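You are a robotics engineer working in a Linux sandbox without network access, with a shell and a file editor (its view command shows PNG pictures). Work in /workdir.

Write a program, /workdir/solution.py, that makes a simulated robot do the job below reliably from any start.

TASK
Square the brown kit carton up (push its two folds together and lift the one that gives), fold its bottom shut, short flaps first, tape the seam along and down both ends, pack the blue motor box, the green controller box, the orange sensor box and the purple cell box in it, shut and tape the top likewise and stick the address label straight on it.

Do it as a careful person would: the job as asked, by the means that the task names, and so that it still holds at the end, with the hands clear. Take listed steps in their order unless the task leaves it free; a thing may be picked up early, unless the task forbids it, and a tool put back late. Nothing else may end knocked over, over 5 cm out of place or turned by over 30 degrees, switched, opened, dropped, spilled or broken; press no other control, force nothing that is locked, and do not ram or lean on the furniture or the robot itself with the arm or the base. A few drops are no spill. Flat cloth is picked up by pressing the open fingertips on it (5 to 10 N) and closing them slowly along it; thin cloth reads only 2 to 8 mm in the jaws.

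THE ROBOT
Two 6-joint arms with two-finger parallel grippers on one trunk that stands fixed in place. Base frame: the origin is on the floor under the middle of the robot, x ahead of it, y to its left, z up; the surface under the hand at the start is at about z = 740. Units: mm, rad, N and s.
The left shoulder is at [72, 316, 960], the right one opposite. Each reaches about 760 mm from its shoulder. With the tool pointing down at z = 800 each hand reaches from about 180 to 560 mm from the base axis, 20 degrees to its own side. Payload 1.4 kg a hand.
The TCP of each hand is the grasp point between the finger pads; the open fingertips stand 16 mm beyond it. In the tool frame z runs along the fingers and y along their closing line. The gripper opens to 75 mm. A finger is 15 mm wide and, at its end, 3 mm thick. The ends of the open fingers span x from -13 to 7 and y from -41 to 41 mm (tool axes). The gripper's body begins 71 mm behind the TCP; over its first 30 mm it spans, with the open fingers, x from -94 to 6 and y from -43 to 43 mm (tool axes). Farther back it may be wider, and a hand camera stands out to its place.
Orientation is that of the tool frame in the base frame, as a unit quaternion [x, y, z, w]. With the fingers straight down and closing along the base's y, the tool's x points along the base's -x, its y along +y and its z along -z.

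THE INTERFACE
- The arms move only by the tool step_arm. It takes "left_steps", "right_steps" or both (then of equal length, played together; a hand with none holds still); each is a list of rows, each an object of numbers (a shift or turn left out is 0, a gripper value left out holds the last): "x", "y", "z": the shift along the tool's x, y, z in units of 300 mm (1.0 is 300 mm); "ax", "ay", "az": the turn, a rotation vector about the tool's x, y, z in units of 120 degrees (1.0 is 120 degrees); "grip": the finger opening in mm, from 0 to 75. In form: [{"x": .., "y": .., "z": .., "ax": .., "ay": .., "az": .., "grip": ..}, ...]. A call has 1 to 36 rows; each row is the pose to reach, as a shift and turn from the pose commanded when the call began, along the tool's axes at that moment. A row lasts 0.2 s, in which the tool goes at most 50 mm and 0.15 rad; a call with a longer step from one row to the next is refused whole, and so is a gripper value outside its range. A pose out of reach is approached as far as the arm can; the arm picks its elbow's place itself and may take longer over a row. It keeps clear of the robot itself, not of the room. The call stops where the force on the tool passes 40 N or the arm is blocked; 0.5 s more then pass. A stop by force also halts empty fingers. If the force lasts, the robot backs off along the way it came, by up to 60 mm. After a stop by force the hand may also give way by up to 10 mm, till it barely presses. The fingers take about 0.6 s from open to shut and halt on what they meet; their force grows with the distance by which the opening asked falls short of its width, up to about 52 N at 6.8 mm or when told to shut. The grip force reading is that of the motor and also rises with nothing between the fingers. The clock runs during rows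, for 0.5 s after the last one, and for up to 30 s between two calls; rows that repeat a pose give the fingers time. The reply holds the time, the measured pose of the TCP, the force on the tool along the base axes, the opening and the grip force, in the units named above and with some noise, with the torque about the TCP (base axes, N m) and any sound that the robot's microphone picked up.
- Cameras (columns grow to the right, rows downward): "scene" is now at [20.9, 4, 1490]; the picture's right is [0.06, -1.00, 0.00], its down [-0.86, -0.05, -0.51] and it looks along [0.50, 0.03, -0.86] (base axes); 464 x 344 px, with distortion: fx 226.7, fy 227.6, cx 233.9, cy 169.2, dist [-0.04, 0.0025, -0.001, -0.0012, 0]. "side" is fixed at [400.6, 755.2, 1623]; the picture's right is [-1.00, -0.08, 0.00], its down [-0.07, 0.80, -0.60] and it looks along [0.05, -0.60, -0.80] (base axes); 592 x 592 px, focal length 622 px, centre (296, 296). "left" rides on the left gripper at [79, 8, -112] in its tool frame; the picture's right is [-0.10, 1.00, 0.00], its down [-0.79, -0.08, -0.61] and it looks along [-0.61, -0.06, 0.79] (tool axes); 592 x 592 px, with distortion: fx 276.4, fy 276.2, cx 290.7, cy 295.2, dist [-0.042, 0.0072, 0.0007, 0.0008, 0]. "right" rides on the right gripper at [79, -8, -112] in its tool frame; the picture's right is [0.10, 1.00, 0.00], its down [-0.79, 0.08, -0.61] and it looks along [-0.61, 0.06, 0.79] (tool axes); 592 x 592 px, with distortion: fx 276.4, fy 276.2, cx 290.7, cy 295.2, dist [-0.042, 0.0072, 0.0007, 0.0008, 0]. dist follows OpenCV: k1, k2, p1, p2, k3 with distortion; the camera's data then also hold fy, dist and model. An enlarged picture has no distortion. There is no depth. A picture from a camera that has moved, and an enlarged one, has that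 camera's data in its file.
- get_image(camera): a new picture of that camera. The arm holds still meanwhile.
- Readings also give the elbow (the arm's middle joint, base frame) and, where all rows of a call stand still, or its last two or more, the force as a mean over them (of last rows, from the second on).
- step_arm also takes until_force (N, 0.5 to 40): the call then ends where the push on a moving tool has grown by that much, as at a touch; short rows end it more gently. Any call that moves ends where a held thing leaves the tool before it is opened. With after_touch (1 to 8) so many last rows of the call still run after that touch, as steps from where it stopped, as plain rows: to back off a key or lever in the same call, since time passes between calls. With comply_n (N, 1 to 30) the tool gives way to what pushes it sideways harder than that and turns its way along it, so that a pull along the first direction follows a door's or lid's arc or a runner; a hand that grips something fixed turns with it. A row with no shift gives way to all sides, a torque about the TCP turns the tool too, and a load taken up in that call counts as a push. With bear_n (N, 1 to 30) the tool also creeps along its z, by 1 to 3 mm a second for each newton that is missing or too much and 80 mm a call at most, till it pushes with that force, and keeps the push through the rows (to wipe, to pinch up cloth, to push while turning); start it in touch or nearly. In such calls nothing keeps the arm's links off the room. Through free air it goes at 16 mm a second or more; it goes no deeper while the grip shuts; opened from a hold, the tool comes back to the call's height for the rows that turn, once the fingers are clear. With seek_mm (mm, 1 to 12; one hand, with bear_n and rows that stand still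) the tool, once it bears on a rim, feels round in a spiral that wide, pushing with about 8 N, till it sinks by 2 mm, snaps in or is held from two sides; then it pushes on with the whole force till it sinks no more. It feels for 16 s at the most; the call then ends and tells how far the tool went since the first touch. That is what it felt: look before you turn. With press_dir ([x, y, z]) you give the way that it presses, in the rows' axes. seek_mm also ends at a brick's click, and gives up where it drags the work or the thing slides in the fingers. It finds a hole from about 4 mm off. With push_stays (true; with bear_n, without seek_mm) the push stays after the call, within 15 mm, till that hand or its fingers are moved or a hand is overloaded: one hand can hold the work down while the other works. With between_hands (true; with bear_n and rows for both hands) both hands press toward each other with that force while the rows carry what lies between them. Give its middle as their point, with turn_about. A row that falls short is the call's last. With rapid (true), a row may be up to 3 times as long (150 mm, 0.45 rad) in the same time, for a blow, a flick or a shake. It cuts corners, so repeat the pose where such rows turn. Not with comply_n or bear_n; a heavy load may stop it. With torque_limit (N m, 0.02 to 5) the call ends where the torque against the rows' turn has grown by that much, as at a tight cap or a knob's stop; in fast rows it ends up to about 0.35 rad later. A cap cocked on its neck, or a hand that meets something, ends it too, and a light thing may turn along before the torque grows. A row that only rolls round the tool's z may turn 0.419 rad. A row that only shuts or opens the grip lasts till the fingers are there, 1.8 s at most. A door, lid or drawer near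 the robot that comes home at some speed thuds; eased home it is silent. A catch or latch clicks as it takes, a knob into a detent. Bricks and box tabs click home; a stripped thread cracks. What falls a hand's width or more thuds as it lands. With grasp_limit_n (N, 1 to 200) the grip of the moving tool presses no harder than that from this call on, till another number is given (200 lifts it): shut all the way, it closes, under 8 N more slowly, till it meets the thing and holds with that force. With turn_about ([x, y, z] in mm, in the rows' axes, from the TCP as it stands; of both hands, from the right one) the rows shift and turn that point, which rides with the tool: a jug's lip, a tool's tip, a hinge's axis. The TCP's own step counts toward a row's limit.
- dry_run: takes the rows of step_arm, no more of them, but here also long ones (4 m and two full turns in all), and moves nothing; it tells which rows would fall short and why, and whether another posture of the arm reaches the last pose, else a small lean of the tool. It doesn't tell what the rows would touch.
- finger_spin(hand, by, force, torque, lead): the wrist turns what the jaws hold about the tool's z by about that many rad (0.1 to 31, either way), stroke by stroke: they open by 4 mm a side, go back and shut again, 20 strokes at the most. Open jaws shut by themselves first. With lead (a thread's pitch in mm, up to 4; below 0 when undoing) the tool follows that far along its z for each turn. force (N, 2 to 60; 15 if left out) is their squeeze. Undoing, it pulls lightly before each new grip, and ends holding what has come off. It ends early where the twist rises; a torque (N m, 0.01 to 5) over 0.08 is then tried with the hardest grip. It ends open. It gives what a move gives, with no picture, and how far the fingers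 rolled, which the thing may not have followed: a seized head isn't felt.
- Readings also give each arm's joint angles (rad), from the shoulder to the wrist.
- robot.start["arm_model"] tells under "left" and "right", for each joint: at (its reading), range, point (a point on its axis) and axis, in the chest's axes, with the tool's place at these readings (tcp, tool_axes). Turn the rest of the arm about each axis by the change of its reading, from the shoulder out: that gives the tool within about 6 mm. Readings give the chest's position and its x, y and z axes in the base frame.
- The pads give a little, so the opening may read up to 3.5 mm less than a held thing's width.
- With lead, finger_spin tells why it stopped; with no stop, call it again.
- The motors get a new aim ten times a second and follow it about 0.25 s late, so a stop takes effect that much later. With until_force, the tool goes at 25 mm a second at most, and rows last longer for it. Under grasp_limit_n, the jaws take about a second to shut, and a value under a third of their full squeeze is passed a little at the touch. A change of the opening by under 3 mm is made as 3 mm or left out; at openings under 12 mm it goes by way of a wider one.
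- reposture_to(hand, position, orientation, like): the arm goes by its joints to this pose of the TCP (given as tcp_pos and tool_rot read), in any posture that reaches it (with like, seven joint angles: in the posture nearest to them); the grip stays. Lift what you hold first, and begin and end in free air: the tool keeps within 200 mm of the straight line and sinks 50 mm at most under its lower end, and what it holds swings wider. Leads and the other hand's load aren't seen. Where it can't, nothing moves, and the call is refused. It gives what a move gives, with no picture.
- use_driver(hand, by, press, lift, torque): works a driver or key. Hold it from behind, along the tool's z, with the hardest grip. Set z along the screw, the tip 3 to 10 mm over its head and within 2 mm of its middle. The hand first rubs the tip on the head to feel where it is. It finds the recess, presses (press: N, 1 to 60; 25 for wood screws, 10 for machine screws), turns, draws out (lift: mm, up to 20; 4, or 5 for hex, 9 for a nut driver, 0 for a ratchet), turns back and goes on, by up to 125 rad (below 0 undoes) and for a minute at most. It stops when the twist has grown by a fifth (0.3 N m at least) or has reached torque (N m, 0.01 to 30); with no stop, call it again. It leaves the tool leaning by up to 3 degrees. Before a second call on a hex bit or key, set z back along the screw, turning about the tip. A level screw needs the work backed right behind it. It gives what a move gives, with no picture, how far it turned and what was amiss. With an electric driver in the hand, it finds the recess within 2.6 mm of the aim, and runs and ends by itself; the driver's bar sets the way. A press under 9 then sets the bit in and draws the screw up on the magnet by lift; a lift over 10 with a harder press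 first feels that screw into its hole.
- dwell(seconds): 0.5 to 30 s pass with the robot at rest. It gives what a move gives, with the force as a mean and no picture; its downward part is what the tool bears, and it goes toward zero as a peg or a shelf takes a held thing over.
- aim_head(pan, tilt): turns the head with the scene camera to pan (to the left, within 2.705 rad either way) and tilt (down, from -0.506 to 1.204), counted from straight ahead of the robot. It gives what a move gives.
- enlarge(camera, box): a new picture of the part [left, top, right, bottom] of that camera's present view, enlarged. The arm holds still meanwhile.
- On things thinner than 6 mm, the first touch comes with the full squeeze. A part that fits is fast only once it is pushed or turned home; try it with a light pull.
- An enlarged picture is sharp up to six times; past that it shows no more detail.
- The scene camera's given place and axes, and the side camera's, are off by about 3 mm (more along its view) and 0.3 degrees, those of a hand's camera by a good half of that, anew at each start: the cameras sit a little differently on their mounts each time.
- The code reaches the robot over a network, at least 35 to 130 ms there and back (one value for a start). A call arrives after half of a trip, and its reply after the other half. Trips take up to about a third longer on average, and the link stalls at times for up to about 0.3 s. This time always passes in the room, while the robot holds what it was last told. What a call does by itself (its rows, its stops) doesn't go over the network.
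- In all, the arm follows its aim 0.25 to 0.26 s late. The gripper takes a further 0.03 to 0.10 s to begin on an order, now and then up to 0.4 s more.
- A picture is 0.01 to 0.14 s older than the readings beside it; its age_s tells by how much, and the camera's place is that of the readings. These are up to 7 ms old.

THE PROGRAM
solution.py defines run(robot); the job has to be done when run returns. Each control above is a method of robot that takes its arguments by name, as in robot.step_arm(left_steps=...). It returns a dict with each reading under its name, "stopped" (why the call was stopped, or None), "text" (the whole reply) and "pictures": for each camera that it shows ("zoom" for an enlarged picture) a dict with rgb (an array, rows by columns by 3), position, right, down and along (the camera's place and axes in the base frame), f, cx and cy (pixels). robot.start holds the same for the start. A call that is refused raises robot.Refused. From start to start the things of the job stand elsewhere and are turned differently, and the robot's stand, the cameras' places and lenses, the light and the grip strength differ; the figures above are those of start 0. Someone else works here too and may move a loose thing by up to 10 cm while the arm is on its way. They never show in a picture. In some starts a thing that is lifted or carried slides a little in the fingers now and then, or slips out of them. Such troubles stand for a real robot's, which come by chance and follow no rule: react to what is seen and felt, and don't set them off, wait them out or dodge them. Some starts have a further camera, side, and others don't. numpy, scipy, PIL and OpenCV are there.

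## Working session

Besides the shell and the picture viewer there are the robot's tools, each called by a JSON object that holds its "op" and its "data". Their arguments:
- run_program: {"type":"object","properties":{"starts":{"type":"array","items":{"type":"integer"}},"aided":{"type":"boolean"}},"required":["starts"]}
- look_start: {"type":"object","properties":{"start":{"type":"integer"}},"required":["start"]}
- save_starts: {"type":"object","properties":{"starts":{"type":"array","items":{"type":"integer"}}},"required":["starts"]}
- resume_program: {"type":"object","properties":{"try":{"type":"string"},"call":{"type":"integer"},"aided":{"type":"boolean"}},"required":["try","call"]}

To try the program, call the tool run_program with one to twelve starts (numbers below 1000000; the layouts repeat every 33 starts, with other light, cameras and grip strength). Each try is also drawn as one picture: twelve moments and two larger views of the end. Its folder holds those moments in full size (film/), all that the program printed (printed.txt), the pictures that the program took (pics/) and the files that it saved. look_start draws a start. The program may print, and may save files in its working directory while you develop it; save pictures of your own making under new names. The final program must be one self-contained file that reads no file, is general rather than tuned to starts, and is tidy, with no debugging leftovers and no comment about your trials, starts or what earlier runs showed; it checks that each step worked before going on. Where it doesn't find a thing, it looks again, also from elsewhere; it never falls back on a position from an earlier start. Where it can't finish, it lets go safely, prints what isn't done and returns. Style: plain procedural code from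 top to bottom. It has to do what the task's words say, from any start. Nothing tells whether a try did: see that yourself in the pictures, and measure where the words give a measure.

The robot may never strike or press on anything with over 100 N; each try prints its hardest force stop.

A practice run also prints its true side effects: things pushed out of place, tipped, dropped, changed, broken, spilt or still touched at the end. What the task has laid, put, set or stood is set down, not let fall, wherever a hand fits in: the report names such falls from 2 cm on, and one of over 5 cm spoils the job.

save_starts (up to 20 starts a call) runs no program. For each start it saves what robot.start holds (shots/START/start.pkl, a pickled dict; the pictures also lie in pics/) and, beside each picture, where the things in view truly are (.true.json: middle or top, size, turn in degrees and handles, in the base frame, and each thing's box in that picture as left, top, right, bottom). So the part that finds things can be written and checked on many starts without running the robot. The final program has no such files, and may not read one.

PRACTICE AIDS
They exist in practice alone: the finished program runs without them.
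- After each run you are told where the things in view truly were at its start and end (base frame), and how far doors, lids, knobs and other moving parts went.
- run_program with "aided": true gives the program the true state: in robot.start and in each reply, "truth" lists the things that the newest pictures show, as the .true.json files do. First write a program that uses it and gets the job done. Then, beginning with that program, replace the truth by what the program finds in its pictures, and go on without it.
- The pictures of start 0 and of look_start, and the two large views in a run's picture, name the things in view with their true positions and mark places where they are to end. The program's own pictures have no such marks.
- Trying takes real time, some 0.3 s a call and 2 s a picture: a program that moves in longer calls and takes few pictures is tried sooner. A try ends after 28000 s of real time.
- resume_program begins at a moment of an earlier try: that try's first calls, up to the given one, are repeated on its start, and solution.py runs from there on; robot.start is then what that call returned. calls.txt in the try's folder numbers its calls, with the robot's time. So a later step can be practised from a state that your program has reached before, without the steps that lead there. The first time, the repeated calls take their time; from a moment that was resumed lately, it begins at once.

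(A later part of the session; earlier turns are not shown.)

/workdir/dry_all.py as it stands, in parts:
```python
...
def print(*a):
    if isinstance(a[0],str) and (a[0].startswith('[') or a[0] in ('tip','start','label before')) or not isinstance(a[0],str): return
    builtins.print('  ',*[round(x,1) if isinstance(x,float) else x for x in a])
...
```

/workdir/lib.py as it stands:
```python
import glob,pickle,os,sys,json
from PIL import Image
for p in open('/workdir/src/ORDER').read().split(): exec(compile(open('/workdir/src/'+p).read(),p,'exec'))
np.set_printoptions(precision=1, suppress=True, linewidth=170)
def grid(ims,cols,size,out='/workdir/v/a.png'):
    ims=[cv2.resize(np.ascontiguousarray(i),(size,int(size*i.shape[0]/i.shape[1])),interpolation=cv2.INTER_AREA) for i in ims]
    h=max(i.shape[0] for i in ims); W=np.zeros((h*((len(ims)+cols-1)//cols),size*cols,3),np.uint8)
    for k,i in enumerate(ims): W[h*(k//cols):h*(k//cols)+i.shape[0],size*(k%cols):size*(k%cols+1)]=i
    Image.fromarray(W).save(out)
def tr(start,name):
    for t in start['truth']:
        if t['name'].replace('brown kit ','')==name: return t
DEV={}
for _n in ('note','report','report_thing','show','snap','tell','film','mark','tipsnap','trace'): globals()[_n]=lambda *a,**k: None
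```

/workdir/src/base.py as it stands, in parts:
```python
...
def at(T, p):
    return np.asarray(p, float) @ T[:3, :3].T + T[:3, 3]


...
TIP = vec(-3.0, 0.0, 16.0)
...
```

```bash
cd /workdir; cat > j4.py <<'E'
from lay import *
import re
for f in sorted(glob.glob(f'runs/{sys.argv[1]}_*/')):
    rows={r['n']:r for r in map(json.loads,open(f+'rec.jsonl'))}
    txt=open(f+'out.txt').read()
    tabs=[int(m.group(1)) for m in re.finditer(r'\[(\d+)\] table l',txt)]
    for m in re.finditer(r'\[(\d+)\] touch l',txt):
        n=int(m.group(1)); out=[]
        tip=lambda r,h: at(np.array(r[h]['T']),TIP)
        lean=lambda r,h: math.degrees(math.acos(-np.array(r[h]['T'])[2,2]))
        tilt=lambda r,h: math.degrees(math.asin(np.array(r[h]['T'])[2,0]))
        d0=np.linalg.norm(tip(rows[n],'left')-tip(rows[n],'right'))
        t=max([k for k in tabs if k<n] or [n])
        for k in range(n+1,n+4):
            if k in rows: r=rows[k]; out.append(f"d {np.linalg.norm(tip(r,'left')-tip(r,'right'))-d0:6.1f} z {tip(r,'right')[2]:.0f} F {np.linalg.norm(r['right']['F']):2.0f}")
        r=rows[n+1]
        print(f[14:17],f"{n:3d} x {tip(rows[n],'right')[0]:.0f} d0 {d0:.1f} tab {tip(rows[t],'right')[2]:.1f} z0 {tip(rows[n],'right')[2]:.1f} Lz {tip(rows[n],'left')[2]:.1f} lean L {lean(r,'left'):.0f}/{tilt(r,'left'):.0f} R {lean(r,'right'):.0f}/{tilt(r,'right'):.0f} |",' | '.join(out))
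E
python3 j4.py 091; python3 j4.py 090
```

```text
198  62 x 479 d0 357.8 tab 743.5 z0 755.3 Lz 744.6 lean L 36/-0 R 57/6 | d -111.2 z 805 F  3 | d -110.5 z 805 F  3 | d  -67.4 z 866 F  2
198  83 x 452 d0 372.2 tab 743.8 z0 752.3 Lz 744.1 lean L 34/-0 R 36/1 | d   -0.4 z 758 F 26 | d   -2.8 z 806 F 12 | d   -3.2 z 841 F 11
198  97 x 452 d0 359.7 tab 744.0 z0 759.4 Lz 744.1 lean L 35/-0 R 59/4 | d -104.2 z 820 F  5 | d -102.5 z 820 F  1 | d  -62.2 z 880 F  4
198 109 x 453 d0 373.0 tab 744.0 z0 749.4 Lz 743.7 lean L 34/-0 R 36/0 | d   -0.8 z 754 F 26 | d   -4.5 z 802 F 10 | d  -26.0 z 846 F  7
199  72 x 408 d0 369.3 tab 744.2 z0 753.9 Lz 743.7 lean L 35/0 R 60/5 | d  -87.3 z 822 F  3 | d  -86.0 z 822 F  1 | d  -42.7 z 883 F  3
199  84 x 407 d0 371.3 tab 744.5 z0 753.2 Lz 743.8 lean L 35/-0 R 60/4 | d  -88.6 z 822 F  1 | d  -87.7 z 822 F  1 | d  -44.8 z 882 F  2
199  96 x 407 d0 368.9 tab 744.5 z0 756.2 Lz 743.9 lean L 35/-0 R 60/3 | d  -86.5 z 824 F  3 | d  -84.9 z 824 F  1 | d  -42.7 z 883 F  2
199 108 x 407 d0 370.3 tab 744.2 z0 748.6 Lz 744.1 lean L 33/-0 R 39/1 | d   -4.1 z 768 F 26 | d   -4.4 z 807 F  9 | d   -6.0 z 840 F  9
199 132 x 384 d0 370.3 tab 744.0 z0 755.1 Lz 744.0 lean L 32/-0 R 40/1 | d   -4.4 z 775 F 26 | d   -6.6 z 816 F  6 | d  -11.3 z 850 F  8
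199 156 x 383 d0 371.0 tab 744.3 z0 756.4 Lz 743.9 lean L 32/-0 R 42/1 | d   -7.0 z 783 F 27 | d   -9.2 z 818 F  3 | d  -11.1 z 853 F  5
199 179 x 385 d0 369.6 tab 744.0 z0 750.6 Lz 743.7 lean L 32/-0 R 40/1 | d   -4.1 z 774 F 27 | d   -9.0 z 813 F  5 | d  -13.9 z 846 F  4
204  74 x 400 d0 363.8 tab 743.8 z0 757.9 Lz 741.8 lean L 35/-1 R 60/3 | d  -90.5 z 826 F  2 | d  -87.2 z 826 F  1 | d  -45.5 z 886 F  3
204  86 x 399 d0 367.0 tab 744.0 z0 754.9 Lz 741.7 lean L 35/-1 R 60/4 | d  -92.3 z 823 F  5 | d  -90.2 z 823 F  4 | d  -50.2 z 882 F  2
204  98 x 399 d0 363.1 tab 744.1 z0 759.5 Lz 741.6 lean L 35/-1 R 60/2 | d  -89.1 z 830 F  3 | d  -86.6 z 830 F  1 | d  -47.5 z 888 F  0
204 110 x 399 d0 366.7 tab 744.2 z0 751.6 Lz 741.8 lean L 32/2 R 39/0 | d   -1.0 z 771 F 28 | d   -3.3 z 810 F  7 | d   -5.8 z 844 F  7
204 133 x 387 d0 366.8 tab 744.1 z0 757.7 Lz 741.9 lean L 35/-1 R 60/2 | d  -86.8 z 827 F  2 | d  -82.5 z 828 F  1 | d  -43.4 z 887 F  2
204 144 x 386 d0 364.6 tab 744.1 z0 759.2 Lz 741.7 lean L 35/-0 R 60/1 | d  -84.4 z 829 F  1 | d  -82.2 z 829 F  1 | d  -42.6 z 887 F  2
204 156 x 386 d0 367.0 tab 744.0 z0 750.2 Lz 741.7 lean L 32/1 R 40/0 | d   -2.8 z 773 F 27 | d   -7.3 z 811 F  6 | d  -13.7 z 845 F  5
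207  97 x 472 d0 369.1 tab 743.6 z0 751.3 Lz 745.9 lean L 34/-0 R 36/1 | d   -1.6 z 757 F 26 | d   -3.4 z 804 F  8 | d   -4.4 z 843 F  9
207 148 x 478 d0 368.0 tab 744.1 z0 752.8 Lz 746.0 lean L 35/-0 R 58/10 | d -111.4 z 806 F  4 | d -108.1 z 806 F  4 | d  -67.5 z 865 F  2
207 196 x 480 d0 361.1 tab 743.5 z0 756.1 Lz 746.0 lean L 35/-0 R 58/9 | d -111.4 z 808 F  2 | d -109.4 z 808 F  4 | d  -64.7 z 868 F  5
207 244 x 483 d0 369.7 tab 743.4 z0 749.6 Lz 746.1 lean L 34/-0 R 36/1 | d   -2.1 z 757 F 24 | d   -4.5 z 799 F 11 | d   -4.8 z 839 F 10
207 295 x 479 d0 359.6 tab 743.3 z0 757.6 Lz 746.2 lean L 35/-0 R 58/9 | d -112.1 z 809 F  3 | d -109.4 z 809 F  1 | d  -65.9 z 870 F  4
207 343 x 477 d0 358.2 tab 743.4 z0 756.4 Lz 746.3 lean L 35/-0 R 58/8 | d -111.0 z 810 F  1 | d -108.6 z 809 F  3 | d  -66.3 z 868 F  4
207 391 x 479 d0 367.6 tab 743.5 z0 744.2 Lz 746.2 lean L 33/-0 R 36/2 | d    0.1 z 751 F 23 | d   -0.3 z 795 F 10 | d   -1.0 z 836 F 11
207 415 x 481 d0 361.3 tab 743.3 z0 759.6 Lz 746.2 lean L 35/-0 R 58/9 | d -111.7 z 810 F  3 | d -110.6 z 809 F  1 | d  -66.5 z 870 F  2
209  73 x 431 d0 367.0 tab 743.6 z0 755.9 Lz 743.7 lean L 35/-0 R 60/3 | d  -97.2 z 823 F  2 | d  -96.5 z 823 F  1 | d  -55.4 z 880 F  2
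209  85 x 430 d0 362.7 tab 743.6 z0 757.3 Lz 743.8 lean L 35/-0 R 59/2 | d  -95.6 z 824 F  3 | d  -94.9 z 823 F  1 | d  -54.0 z 881 F  2
209  97 x 431 d0 363.5 tab 743.7 z0 758.2 Lz 744.3 lean L 35/-0 R 59/2 | d  -94.6 z 824 F  4 | d  -93.9 z 825 F  1 | d  -53.7 z 882 F  1
209 108 x 430 d0 369.0 tab 743.6 z0 748.0 Lz 744.0 lean L 32/-1 R 37/0 | d   -1.0 z 758 F 27 | d   -3.2 z 803 F  9 | d  -20.1 z 839 F  4
212  74 x 468 d0 368.5 tab 743.6 z0 751.2 Lz 743.1 lean L 34/0 R 35/1 | d    0.6 z 757 F 24 | d   -6.0 z 803 F 11 | d  -23.8 z 848 F  6
215  71 x 462 d0 361.3 tab 743.3 z0 756.2 Lz 744.1 lean L 35/-0 R 59/4 | d -105.5 z 818 F  3 | d -103.6 z 817 F  2 | d  -65.4 z 877 F  4
215  83 x 462 d0 364.9 tab 743.6 z0 753.9 Lz 743.9 lean L 35/-1 R 59/4 | d -105.8 z 815 F  4 | d -104.8 z 815 F  1 | d  -63.8 z 874 F  4
215  95 x 462 d0 361.6 tab 743.5 z0 758.4 Lz 744.0 lean L 35/-0 R 58/3 | d -103.0 z 821 F  3 | d -102.9 z 821 F  2 | d  -61.6 z 880 F  2
215 107 x 461 d0 365.9 tab 743.5 z0 749.1 Lz 744.2 lean L 32/-0 R 36/0 | d    1.4 z 757 F 25 | d   -2.3 z 802 F  9 | d  -21.4 z 841 F  4
216  80 x 501 d0 366.3 tab 742.3 z0 748.5 Lz 746.1 lean L 34/-0 R 36/2 | d   -0.1 z 756 F 25 | d   -2.7 z 800 F 12 | d  -21.7 z 840 F  6
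220  70 x 456 d0 368.0 tab 742.2 z0 752.1 Lz 744.3 lean L 35/-0 R 59/6 | d -105.3 z 814 F  2 | d -103.2 z 814 F  0 | d  -63.4 z 874 F  1
220  82 x 457 d0 367.9 tab 742.0 z0 750.8 Lz 744.5 lean L 35/-0 R 59/5 | d -104.5 z 813 F  3 | d -103.2 z 813 F  6 | d  -61.7 z 873 F  1
220  94 x 454 d0 363.7 tab 742.1 z0 757.6 Lz 744.2 lean L 35/-0 R 59/5 | d -102.7 z 818 F  5 | d -100.1 z 818 F  0 | d  -60.1 z 878 F  4
220 106 x 455 d0 368.1 tab 742.1 z0 746.6 Lz 744.3 lean L 33/-1 R 36/1 | d   -3.3 z 759 F 26 | d   -5.2 z 801 F 10 | d  -24.0 z 841 F  7
225  75 x 438 d0 374.4 tab 741.8 z0 751.1 Lz 743.7 lean L 35/-0 R 60/3 | d -101.4 z 819 F  1 | d  -99.1 z 819 F  3 | d  -61.0 z 877 F  1
225  87 x 438 d0 372.4 tab 742.0 z0 753.3 Lz 743.6 lean L 35/-0 R 60/2 | d -102.0 z 821 F  2 | d -100.5 z 821 F  1 | d  -59.2 z 878 F  1
225  99 x 438 d0 361.4 tab 741.8 z0 757.0 Lz 743.4 lean L 35/-0 R 60/1 | d  -98.8 z 829 F  3 | d  -97.2 z 828 F  1 | d  -55.5 z 888 F  3
225 111 x 438 d0 373.5 tab 742.2 z0 745.5 Lz 743.4 lean L 33/-1 R 38/-0 | d   -0.5 z 763 F 27 | d   -3.9 z 803 F  9 | d   -8.4 z 837 F  8
225 126 x 438 d0 374.0 tab 741.7 z0 752.1 Lz 743.3 lean L 32/-1 R 42/-1 | d   -4.4 z 783 F 29 | d  -10.5 z 813 F  5 | d  -16.3 z 850 F  8
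226  71 x 430 d0 372.0 tab 743.6 z0 752.5 Lz 744.8 lean L 35/-0 R 61/9 | d -101.2 z 819 F  1 | d  -99.1 z 819 F  4 | d  -55.8 z 878 F  3
226  83 x 426 d0 371.0 tab 743.7 z0 753.2 Lz 744.9 lean L 35/-0 R 61/7 | d  -97.6 z 820 F  3 | d  -96.3 z 820 F  1 | d  -54.4 z 879 F  2
226  95 x 426 d0 358.6 tab 743.4 z0 758.9 Lz 745.0 lean L 35/-0 R 61/6 | d  -93.6 z 824 F  6 | d  -92.2 z 824 F  1 | d  -51.0 z 884 F  2
226 107 x 428 d0 371.2 tab 743.3 z0 749.8 Lz 744.8 lean L 32/-0 R 38/1 | d   -2.8 z 765 F 26 | d   -4.3 z 806 F  9 | d   -6.0 z 842 F  9
226 121 x 427 d0 370.2 tab 743.1 z0 751.9 Lz 744.6 lean L 32/-0 R 40/0 | d   -2.7 z 775 F 26 | d   -6.0 z 809 F  9 | d  -15.4 z 846 F  5
230  73 x 352 d0 369.3 tab 745.3 z0 756.9 Lz 742.7 lean L 35/-0 R 59/-2 | d  -76.0 z 831 F  1 | d  -75.3 z 831 F  1 | d  -29.5 z 889 F  2
230  85 x 351 d0 372.6 tab 745.3 z0 755.2 Lz 742.4 lean L 35/-0 R 59/-2 | d  -77.9 z 830 F  3 | d  -76.3 z 830 F  3 | d  -34.2 z 889 F  3
230  97 x 351 d0 366.4 tab 745.5 z0 760.2 Lz 742.7 lean L 35/-0 R 59/-3 | d  -74.9 z 834 F  2 | d  -73.8 z 835 F  1 | d  -33.1 z 892 F  2
230 109 x 350 d0 373.0 tab 745.4 z0 751.5 Lz 742.6 lean L 32/-0 R 40/-1 | d   -2.8 z 772 F 25 | d   -3.9 z 813 F  7 | d   -4.7 z 844 F  9
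230 134 x 397 d0 372.5 tab 745.6 z0 754.4 Lz 743.0 lean L 33/-0 R 38/2 | d   -2.4 z 768 F 28 | d   -5.3 z 812 F  9 | d  -10.8 z 849 F  6
230 149 x 396 d0 371.3 tab 745.4 z0 758.6 Lz 742.8 lean L 33/-1 R 40/1 | d   -3.8 z 781 F 27 | d  -11.1 z 818 F  5 | d  -17.6 z 856 F  6
198  70 x 451 d0 371.8 tab 748.1 z0 748.1 Lz 744.0 lean L 33/-0 R 36/-1 | d   -0.1 z 759 F 28 | d   -3.5 z 802 F 10 | d -103.2 z 896 F  3
199  71 x 408 d0 370.1 tab 749.5 z0 749.5 Lz 744.3 lean L 32/-1 R 39/1 | d   -3.3 z 768 F 27 | d   -3.8 z 808 F  8 | d  -98.6 z 897 F  4
204  72 x 394 d0 367.8 tab 749.8 z0 749.8 Lz 741.5 lean L 32/1 R 39/1 | d   -2.7 z 767 F 27 | d   -5.1 z 808 F  8 | d  -96.7 z 897 F  7
207  78 x 485 d0 369.8 tab 745.5 z0 745.5 Lz 747.2 lean L 35/-12 R 38/-10 | d   -1.6 z 752 F 31 | d   -2.5 z 798 F  9 | d    0.1 z 904 F 22
207 106 x 516 d0 368.7 tab 745.7 z0 745.7 Lz 746.9 lean L 37/-17 R 39/-15 | d    0.6 z 750 F 31 | d   -1.2 z 797 F 10 | d    0.3 z 912 F 22
207 134 x 517 d0 369.1 tab 745.5 z0 745.5 Lz 746.8 lean L 37/-16 R 36/-15 | d   -1.6 z 746 F  5 | d   -0.8 z 748 F  2 | d   27.7 z 819 F  7
207 183 x 512 d0 369.5 tab 745.3 z0 745.3 Lz 747.3 lean L 35/-12 R 39/-12 | d   -0.4 z 753 F 26 | d   -2.1 z 799 F  9 | d    0.8 z 905 F 21
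207 211 x 516 d0 368.9 tab 746.7 z0 746.7 Lz 746.9 lean L 38/-17 R 38/-15 | d    0.9 z 751 F 31 | d   94.8 z 803 F  1 | d  -14.7 z 816 F  2
215  71 x 456 d0 365.6 tab 748.8 z0 748.8 Lz 745.4 lean L 33/-8 R 37/-7 | d    1.2 z 757 F 28 | d   -2.5 z 804 F  9 | d -102.8 z 896 F  7
216  70 x 516 d0 369.5 tab 745.4 z0 745.4 Lz 747.7 lean L 36/-16 R 39/-12 | d   -3.0 z 754 F 30 | d   -5.0 z 797 F  9 | d -103.7 z 898 F  4
218  71 x 437 d0 370.5 tab 747.6 z0 747.6 Lz 743.3 lean L 32/0 R 36/2 | d    0.9 z 755 F 26 | d   -2.3 z 802 F 10 | d  -99.0 z 897 F  3
220  60 x 505 d0 366.8 tab 749.5 z0 749.5 Lz 748.6 lean L 38/-21 R 42/-20 | d   -1.4 z 759 F 28 | d   -1.4 z 802 F  8 | d  -99.7 z 901 F  5
225  73 x 436 d0 373.3 tab 748.2 z0 748.2 Lz 743.4 lean L 32/-1 R 39/-1 | d   -1.2 z 767 F 28 | d   -5.4 z 807 F  8 | d -100.0 z 894 F  7
226  70 x 427 d0 370.3 tab 747.7 z0 747.7 Lz 744.5 lean L 31/-1 R 39/1 | d   -0.7 z 767 F 26 | d   -2.2 z 805 F  8 | d  -96.1 z 895 F  7
230  63 x 351 d0 372.1 tab 748.8 z0 748.8 Lz 742.4 lean L 32/-0 R 39/-1 | d   -1.7 z 764 F 26 | d   -3.1 z 808 F  7 | d  -97.8 z 897 F  6
```

```bash
cd /workdir; sed -n '/mark long1/,/\[428\]/p' runs/091_start198/out.txt | cut -c1-220; echo; sed -n '/mark long-1/,$p' runs/091_start209/out.txt | cut -c1-220 | head -60
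```

```text
== mark long1 call 392 t 636.6
[395] SEEN gun [ 337.  -459.1   73.5] ([341.0, -463.0, 769.0], 73.0, 0)
[398] at gun r tip [ 338.2 -515.5  747.5] off [ 0.6  0.5 -1.1] roff [ 0.1 -0.   0. ] F [-0.5  0.4 -0.7] w 50.0 m 0.75 
[399] gripped r tip [ 338.3 -515.9  747.5] off [ 0.7  0.  -1. ] roff [ 0.1 -0.2 -0.4] F [ 0.4 -1.  -0.4] w 21.8 m 0.75 
in hand [ 0.8 -2.2  0. ] 0.9717245131565541
in hand [-10.5  14.5  17.3] 0.9613319895732299
[405] [-139.5  -49.     3.     0.     0. ] at [-135.     5.2  -57.1] lean 2 roll 1 trim [0. 0. 0.] F [-6.4 -3.2 -3.2] L [52.9 26.9  4.1] apart 173 []
[406] [-139.5  -49.     3.     0.     0. ] at [-135.5    4.1  -55.3] lean 2 roll 1 trim [0.  0.1 0.8] F [ 1.8  1.6 -6.9] L [53.  27.   4.1] apart 173 []
[407] [-139.5  -49.     3.     0.     0. ] at [-139.3    1.1  -50. ] lean 3 roll 0 trim [0.  0.2 1.4] F [ 2.5  0.4 -4.5] L [53.  26.9  4.1] apart 175 []
[408] [-125.5  -49.     3.     6.     0. ] at [-128.    -2.5  -42.8] lean 3 roll -1 trim [0.  0.1 1.5] F [-3.8  0.3 -4.9] L [51.6 26.1  3.8] apart 163 []
[409] [-125.5  -18.     3.     6.     0.8] at [-126.8   -0.4  -17.2] lean 3 roll -0 trim [0.  0.1 1.5] F [-7.9 -0.8 -3.9] L [51.2 26.   4.2] apart 161 []
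[410] [-139.5  -49.     3.     0.     0. ] at [-141.8   -1.2  -45.9] lean 3 roll -0 trim [0.  0.1 1.4] F [-7.7 -4.6 -3.4] L [51.8 26.   4. ] apart 176 []
[411] [-125.5  -49.     3.     8.     0. ] at [-128.    -1.9  -45.7] lean 3 roll -0 trim [ 0. -0.  1.] F [-8.3 -2.3 -4.2] L [49.1 25.4  4.9] apart 162 []
[412] [-125.5  -18.     3.     8.     0.8] at [-126.3    0.9  -22.5] lean 3 roll -0 trim [ 0. -0.  1.] F [-0.7  2.3 -6.5] L [49.1 25.5  4.9] apart 159 []
[413] [-139.5  -49.     3.     0.     0. ] at [-144.9   -0.   -44.3] lean 4 roll -0 trim [0.  0.2 1.6] F [-5.2 -1.6 -2.4] L [50.7 26.   3.9] apart 177 []
[414] [-125.5  -49.     3.     8.     0. ] at [-127.6   -2.3  -45. ] lean 3 roll -1 trim [ 0.  -0.2  0.9] F [-6.8 -0.8 -3.4] L [49.3 25.4  4.8] apart 161 []
[415] [-125.5  -18.     3.     8.     0.8] at [-126.2   -0.2  -20.3] lean 3 roll -0 trim [ 0.  -0.2  0.9] F [-4.4  0.7 -7.4] L [49.3 25.4  4.8] apart 159 []
[416] [-99.5  20.   10.    0.8   0. ] at [-87.1  -1.8  23. ] lean 8 roll -1 trim [0.  0.1 1.3] F [-2.1 -1.9 -2.7] L [50.6 26.   3.8] apart 118 []
[417] [-99.5  20.   10.    0.8   0. ] at [-93.6  -2.3  22.5] lean 9 roll -1 trim [-0.6 -0.1  0.6] F [-0.2  0.2 -3.7] L [50.7 26.   3.8] apart 123 []
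[418] [-99.5  12.   10.    0.8  -8. ] at [-95.    5.8  16.1] lean 9 roll 0 trim [-0.8 -0.2  0. ] F [-3.2 -1.8  8. ] L [50.9 26.   3.6] apart 125 []
[419] [-30.   12.   10.    0.8  -8. ] at [-58.3   4.2  15.9] lean 14 roll 0 trim [-1.  -0.5  0. ] F [-4.1 -0.6  6. ] L [50.9 26.   3.7] apart 82 []
[420] [-30.   12.   10.    0.8  -8. ] at [-55.3   3.9  15.8] lean 13 roll 0 trim [ 0.1 -1.   0. ] F [-2.1  1.3  6. ] L [50.9 25.9  3.6] apart 81 []
[421] [-30.   12.   10.    0.8  -8. ] at [-31.3   2.1  16. ] lean 10 roll -0 trim [ 1.1 -1.5  0. ] F [-3.4  0.1  5.6] L [51.  26.   3.6] apart 66 []
[422] mid carton ([454.0, 67.0, 792.0], -23.0, 90) bbf=90.0 btf=90.4 bw=92.6 ftf=86.2 lbf=89.7 ltf=93.4 lw=87.4 rtf=94.0
[424] [-30.   12.   10.    0.8  -8. ] at [-3.5 -5.5 15.6] lean 7 roll -1 trim [ 1.1 -1.7  0. ] F [-1.1  0.5  4.6] L [ -5.  -44.1   4.3] apart 76 []
[425] [93.5 12.  30.   0.8 -7. ] at [143.9  36.  -36.7] lean 23 roll 7 trim [ 1.1 -1.7  0. ] F [-0.8  1.1 -5.2] L [ -4.3 -44.    3.9] apart 109 ['heard: rip, rip']
[426] [93.5 12.  30.   0.8 -7. ] at [132.6  44.  -41.6] lean 24 roll 8 trim [-2.3 -2.5  0. ] F [ 4.1  4.7 -7. ] L [ -4.4 -44.    3.9] apart 109 ['heard: snap']
[427] [93.5 12.  30.   0.8 -7. ] at [133.1  44.  -41.7] lean 24 roll 8 trim [-2.5 -2.5  0. ] F [ 3.   1.1 -3.2] L [ -4.4 -43.9   3.9] apart 109 []
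[428] [139.5 -22.   47.    0.   -0.5] at [130.4  -4.3 -11.4] lean 48 roll -1 trim [-2.5 -2.5  0. ] F [ 0.9  0.  -2.1] L [ -2.6 -42.6   2.8] apart 88 []

== mark long-1 call 186 t 286.0
[189] SEEN gun [ 385.3 -467.6   73.5] ([386.0, -465.0, 769.0], 73.0, 0)
[191] at gun r tip [ 385.8 -524.9  748.2] off [ 0.3 -0.5  3.5] roff [ 0.1 -0.1  0. ] F [0.  0.  0.5] w 50.2 m 0.69 
[192] gripped r tip [ 386.5 -523.8  746.4] off [0.9 0.6 1.7] roff [ 0.1 -0.3 -0.1] F [-1.9  3.   1.9] w 21.7 m 0.69 
in hand [ 1.  -0.5  0. ] 0.965122661726349
in hand [ 9.8 -9.2  6. ] 0.9671030357975948
[198] [-139.5  -58.     3.     0.     0. ] at [-136.5    1.3  -61.9] lean 2 roll 0 trim [0. 0. 0.] F [-8.1 -3.6 -2.6] L [51.2 24.2  0.4] apart 164 []
[199] [-125.5  -58.     3.     6.     0. ] at [-123.3   -0.   -56.6] lean 3 roll -0 trim [0.  0.1 0.4] F [-5.6 -0.6 -4.1] L [45.  21.2  0.5] apart 149 []
[200] [-125.5  -18.     3.     6.     0.8] at [-111.6    3.9  -14.5] lean 1 roll 0 trim [0.  0.1 0.4] F [-2.7  2.  -6. ] L [43.2 20.7  1.4] apart 136 []
[201] [-139.5  -58.     3.     0.     0. ] at [-137.7   -3.6  -61.6] lean 3 roll 0 trim [ 0.  -0.7 -0.3] F [-5.3 -3.  -1.8] L [45.8 21.4  0.4] apart 161 []
[202] [-125.5  -58.     3.     8.     0. ] at [-111.9    0.2  -57.5] lean 1 roll 0 trim [0.  0.1 0.4] F [-0.2  1.3 -5.9] L [42.4 20.7  1.8] apart 139 []
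[203] [-125.5  -18.     3.     8.     0.8] at [-97.7   3.9 -18.8] lean -1 roll 1 trim [0.  0.1 0.4] F [-9.2 -2.9 -3.1] L [37.6 18.2  2.2] apart 118 []
[204] [-139.5  -58.     3.     0.     0. ] at [-136.9   -3.6  -59.7] lean 2 roll -0 trim [ 0.  -0.4  0.3] F [-6.5 -3.5 -2.8] L [41.6 19.5  0.4] apart 159 []
[205] [-125.5  -58.     3.     8.     0. ] at [-97.5   1.6 -58.4] lean -2 roll 1 trim [0.  0.2 0.7] F [-0.2  2.4 -6.9] L [39.8 18.6  2.3] apart 124 []
[206] [-125.5  -18.     3.     8.     0.8] at [-97.8   2.6 -14.1] lean -1 roll 0 trim [0.  0.2 0.7] F [-1.9  1.5 -7.3] L [39.8 18.6  2.4] apart 121 []
[207] [-99.5  20.   10.    0.8   0. ] at [-83.3  -4.1  18.4] lean 7 roll -0 trim [ 0.  -0.4  0. ] F [-2.  -2.7 -3. ] L [40.9 19.3  1.1] apart 101 []
[208] [-99.5  20.   10.    0.8   0. ] at [-92.9   0.3  16.9] lean 9 roll 0 trim [-0.6  0.2  0.2] F [ 4.1  2.2 -7.4] L [40.8 19.2  1.1] apart 110 []
[209] [-99.5  12.   10.    0.8  -8. ] at [-96.4  36.7 -37.3] lean 6 roll 7 trim [-0.8  0.4  0. ] F [-0.9  0.2 -5. ] L [41.1 19.3  1.2] apart 116 []
[210] [-99.5  12.   10.    0.8  -8. ] at [-95.5  25.1 -35.6] lean 7 roll 6 trim [-0.5 -2.5  0. ] F [-0.2  1.3 -6.7] L [41.  19.4  1.2] apart 114 []
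[211] [-99.5  12.   10.    0.8  -8. ] at [-95.7  22.5 -35.6] lean 7 roll 6 trim [-0.5 -2.5  0. ] F [ 0.9  3.  -6.6] L [41.2 19.3  1.1] apart 114 []
[212] [-30.   12.   10.    0.8  -8. ] at [-93.1  19.4 -15.2] lean 16 roll 3 trim [-0.4 -2.5  0. ] F [-9.3 -2.1 -1.8] L [43.4 20.6  1.3] apart 95 []
[213] [-30.   12.   10.    0.8  -8. ] at [-67.4  22.2 -21.1] lean 13 roll 4 trim [ 2.4 -2.5  0. ] F [-11.7  -1.5  -1.7] L [46.4 22.1  1.1] apart 80 []
[214] [-30.   12.   10.    0.8  -8. ] at [-67.8  22.2 -21.6] lean 13 roll 4 trim [ 2.5 -2.5  0. ] F [-7.1  0.7 -3.6] L [46.4 22.2  1.1] apart 80 []
[215] mid carton ([363.0, -60.0, 866.0], -23.0, 90) bbf=82.7 bw=92.6 fbf=90.5 lbf=96.6 lw=87.4 rbf=98.0 rw=87.4
[217] [-30.   12.   10.    0.8  -8. ] at [ 56.5  42.  -37.6] lean -6 roll 9 trim [ 2.5 -2.5  0. ] F [-2.4  0.8 -1.8] L [  8.8 -38.3  -4. ] apart 38 []
[218] [93.5 12.  30.   0.8 -7. ] at [168.7  35.  -51.6] lean 18 roll 9 trim [ 2.5 -2.5  0. ] F [-1.4 -2.  -2.6] L [  9.5 -36.3  -4.8] apart 72 []
[219] [93.5 12.  30.   0.8 -7. ] at [111.9  34.7 -37. ] lean 26 roll 8 trim [-2.3 -2.5  0. ] F [ 0.1 -1.2 -4.4] L [  9.5 -36.1  -4.9] apart 50 []
[220] [93.5 12.  30.   0.8 -7. ] at [110.1  33.4 -37.3] lean 26 roll 8 trim [-2.5 -2.5  0. ] F [ 0.2 -0.3 -4.3] L [  9.4 -36.   -4.9] apart 49 []
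[221] [139.5 -22.   47.    0.   -0.5] at [128.2 -19.2  11. ] lean 49 roll -5 trim [-2.5 -2.5  0. ] F [ 0.3 -2.8 -1. ] L [ 10.4 -36.2  -8.1] apart 76 []
[222] [139.5 -22.   47.    0.   -0.5] at [131.1 -21.2  11.6] lean 49 roll -5 trim [-1.6 -1.7 -2. ] F [-1.5  2.6 -0.5] L [ 10.4 -36.2  -8.1] apart 76 []
[223] [139.5 -22.   47.    0.   -0.5] at [131.1 -20.9  12.1] lean 49 roll -5 trim [-1.1 -1.  -2.5] F [-1.1  0.4 -0.5] L [ 10.4 -36.2  -8.1] apart 77 []
[224] [125.5 -22.   47.   -6.    0. ] at [ 81.1  35.7 -11.3] lean 55 roll 5 trim [ 0.  -0.5 -2.5] F [-0.1  1.  -4.7] L [ 10.2 -36.3  -8.2] apart 72 []
[225] [125.5 -58.   47.   -6.   -0.8] at [ 82.3  46.8 -59.1] lean 54 roll 7 trim [ 0.  -0.5 -2.5] F [ 0.3  1.9 -3. ] L [ 10.3 -36.3  -8.3] apart 82 []
[226] [125.5 -58.   47.   -6.   -0.8] at [ 86.2  36.6 -58.1] lean 53 roll 5 trim [ 0.  -2.5 -2.5] F [ 0.6  1.8 -3.4] L [ 10.4 -36.4  -8.3] apart 79 []
[227] [125.5 -58.   47.   -6.   -0.8] at [ 86.4  36.7 -58.3] lean 53 roll 5 trim [ 0.  -2.5 -2.5] F [-0.2  2.  -2.7] L [ 10.4 -36.4  -8.3] apart 79 []
[228] down carton ([319.0, 61.0, 866.0], -38.0, 91) bbf=88.5 bw=92.6 fbf=90.5 lbf=96.5 lw=87.4 rbf=97.9 rw=87.4
[229] [125.5 -58.   41.   -5.    0. ] at [ 91.4  30.2 -60.5] lean 46 roll 3 trim [ 0.  -2.5 -2.5] F [ 2.7  2.6 -5.3] L [  9.4 -39.4  -8.5] apart 74 []
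[230] [125.5 -58.   37.   -5.    0. ] at [ 91.   28.5 -61.5] lean 42 roll 4 trim [ 0.  -2.5 -2.5] F [ 1.5 -2.4 -2.5] L [  9.3 -39.7  -8.6] apart 68 []
[231] [125.5 -58.   33.   -5.    0. ] at [ 90.7  28.1 -63.5] lean 38 roll 4 trim [ 0.  -2.5 -2.5] F [ 1.5  1.7 -4.9] L [  9.3 -39.8  -8.7] apart 62 []
[232] [125.5 -58.   28.   -5.    0. ] at [ 88.9  26.4 -64.4] lean 33 roll 3 trim [ 0.  -2.5 -2.5] F [ 2.3  3.6 -4.8] L [  9.2 -40.1  -8.6] apart 56 []
[233] [165.5  45.   28.    0.    0. ] at [167.5  -2.7  45.9] lean 28 roll -0 trim [0. 0. 0.] F [ 1.   2.7 -8.1] L [  9.3 -40.6  -8.8] apart 92 []
[234] off carton ([322.0, 64.0, 866.0], -38.0, 91) bbf=88.4 bw=92.6 fbf=90.5 ftf=-2.3 lbf=96.5 rbf=97.9 rw=87.4
[240] laid r tip [ 385.7 -529.7  745.1] off [ 0.6 -4.  16.5] roff [-0.8 -0.2  0.3] F [-3.6  1.5  3.5] w 21.7 m 0.60 
[244] SEEN bottom up [179.8 256.9 -98.1  92.4] share 0.32 TRUE bottom away [289.6 348.8  -6.   84.3] rms 39.4 err [-109.8  -92.   -92.2    8.1]
[247] SEEN bottom up [279.3 298.5 -74.2  92.3] share 0.20 TRUE bottom away [289.6 348.8  -6.   84.3] rms 39.4 err [-10.3 -50.3 -68.3   8. ]
[250] SEEN bottom up [271.6 295.8 -89.4  92.4] share 0.27 TRUE bottom away [289.6 348.8  -6.   84.3] rms 39.4 err [-18.  -53.1 -83.4   8.1]
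I have to stop: I can't find the carton. Not done: fold and tape its bottom; stand it upright; pack the four boxes; fold and tape its top; put the tape gun back; stick the label on.
Traceback (most recent call last):
  File "solution.py", line 2171, in work
    step(); mark(f'step{k}')
    ~~~~^^
  File "solution.py", line 2160, in <lambda>
    ("fold and tape its bottom", lambda: shut(BOTTOM)),
                                         ~~~~^^^^^^^^
  File "solution.py", line 1893, in shut
    if seal(end):
       ~~~~^^^^^
  File "solution.py", line 1882, in seal
    find_carton(folds=[folded(LONG_FLAPS, end, 45)])
    ~~~~~~~~~~~^^^^^^^^^^^^^^^^^^^^^^^^^^^^^^^^^^^^^
```

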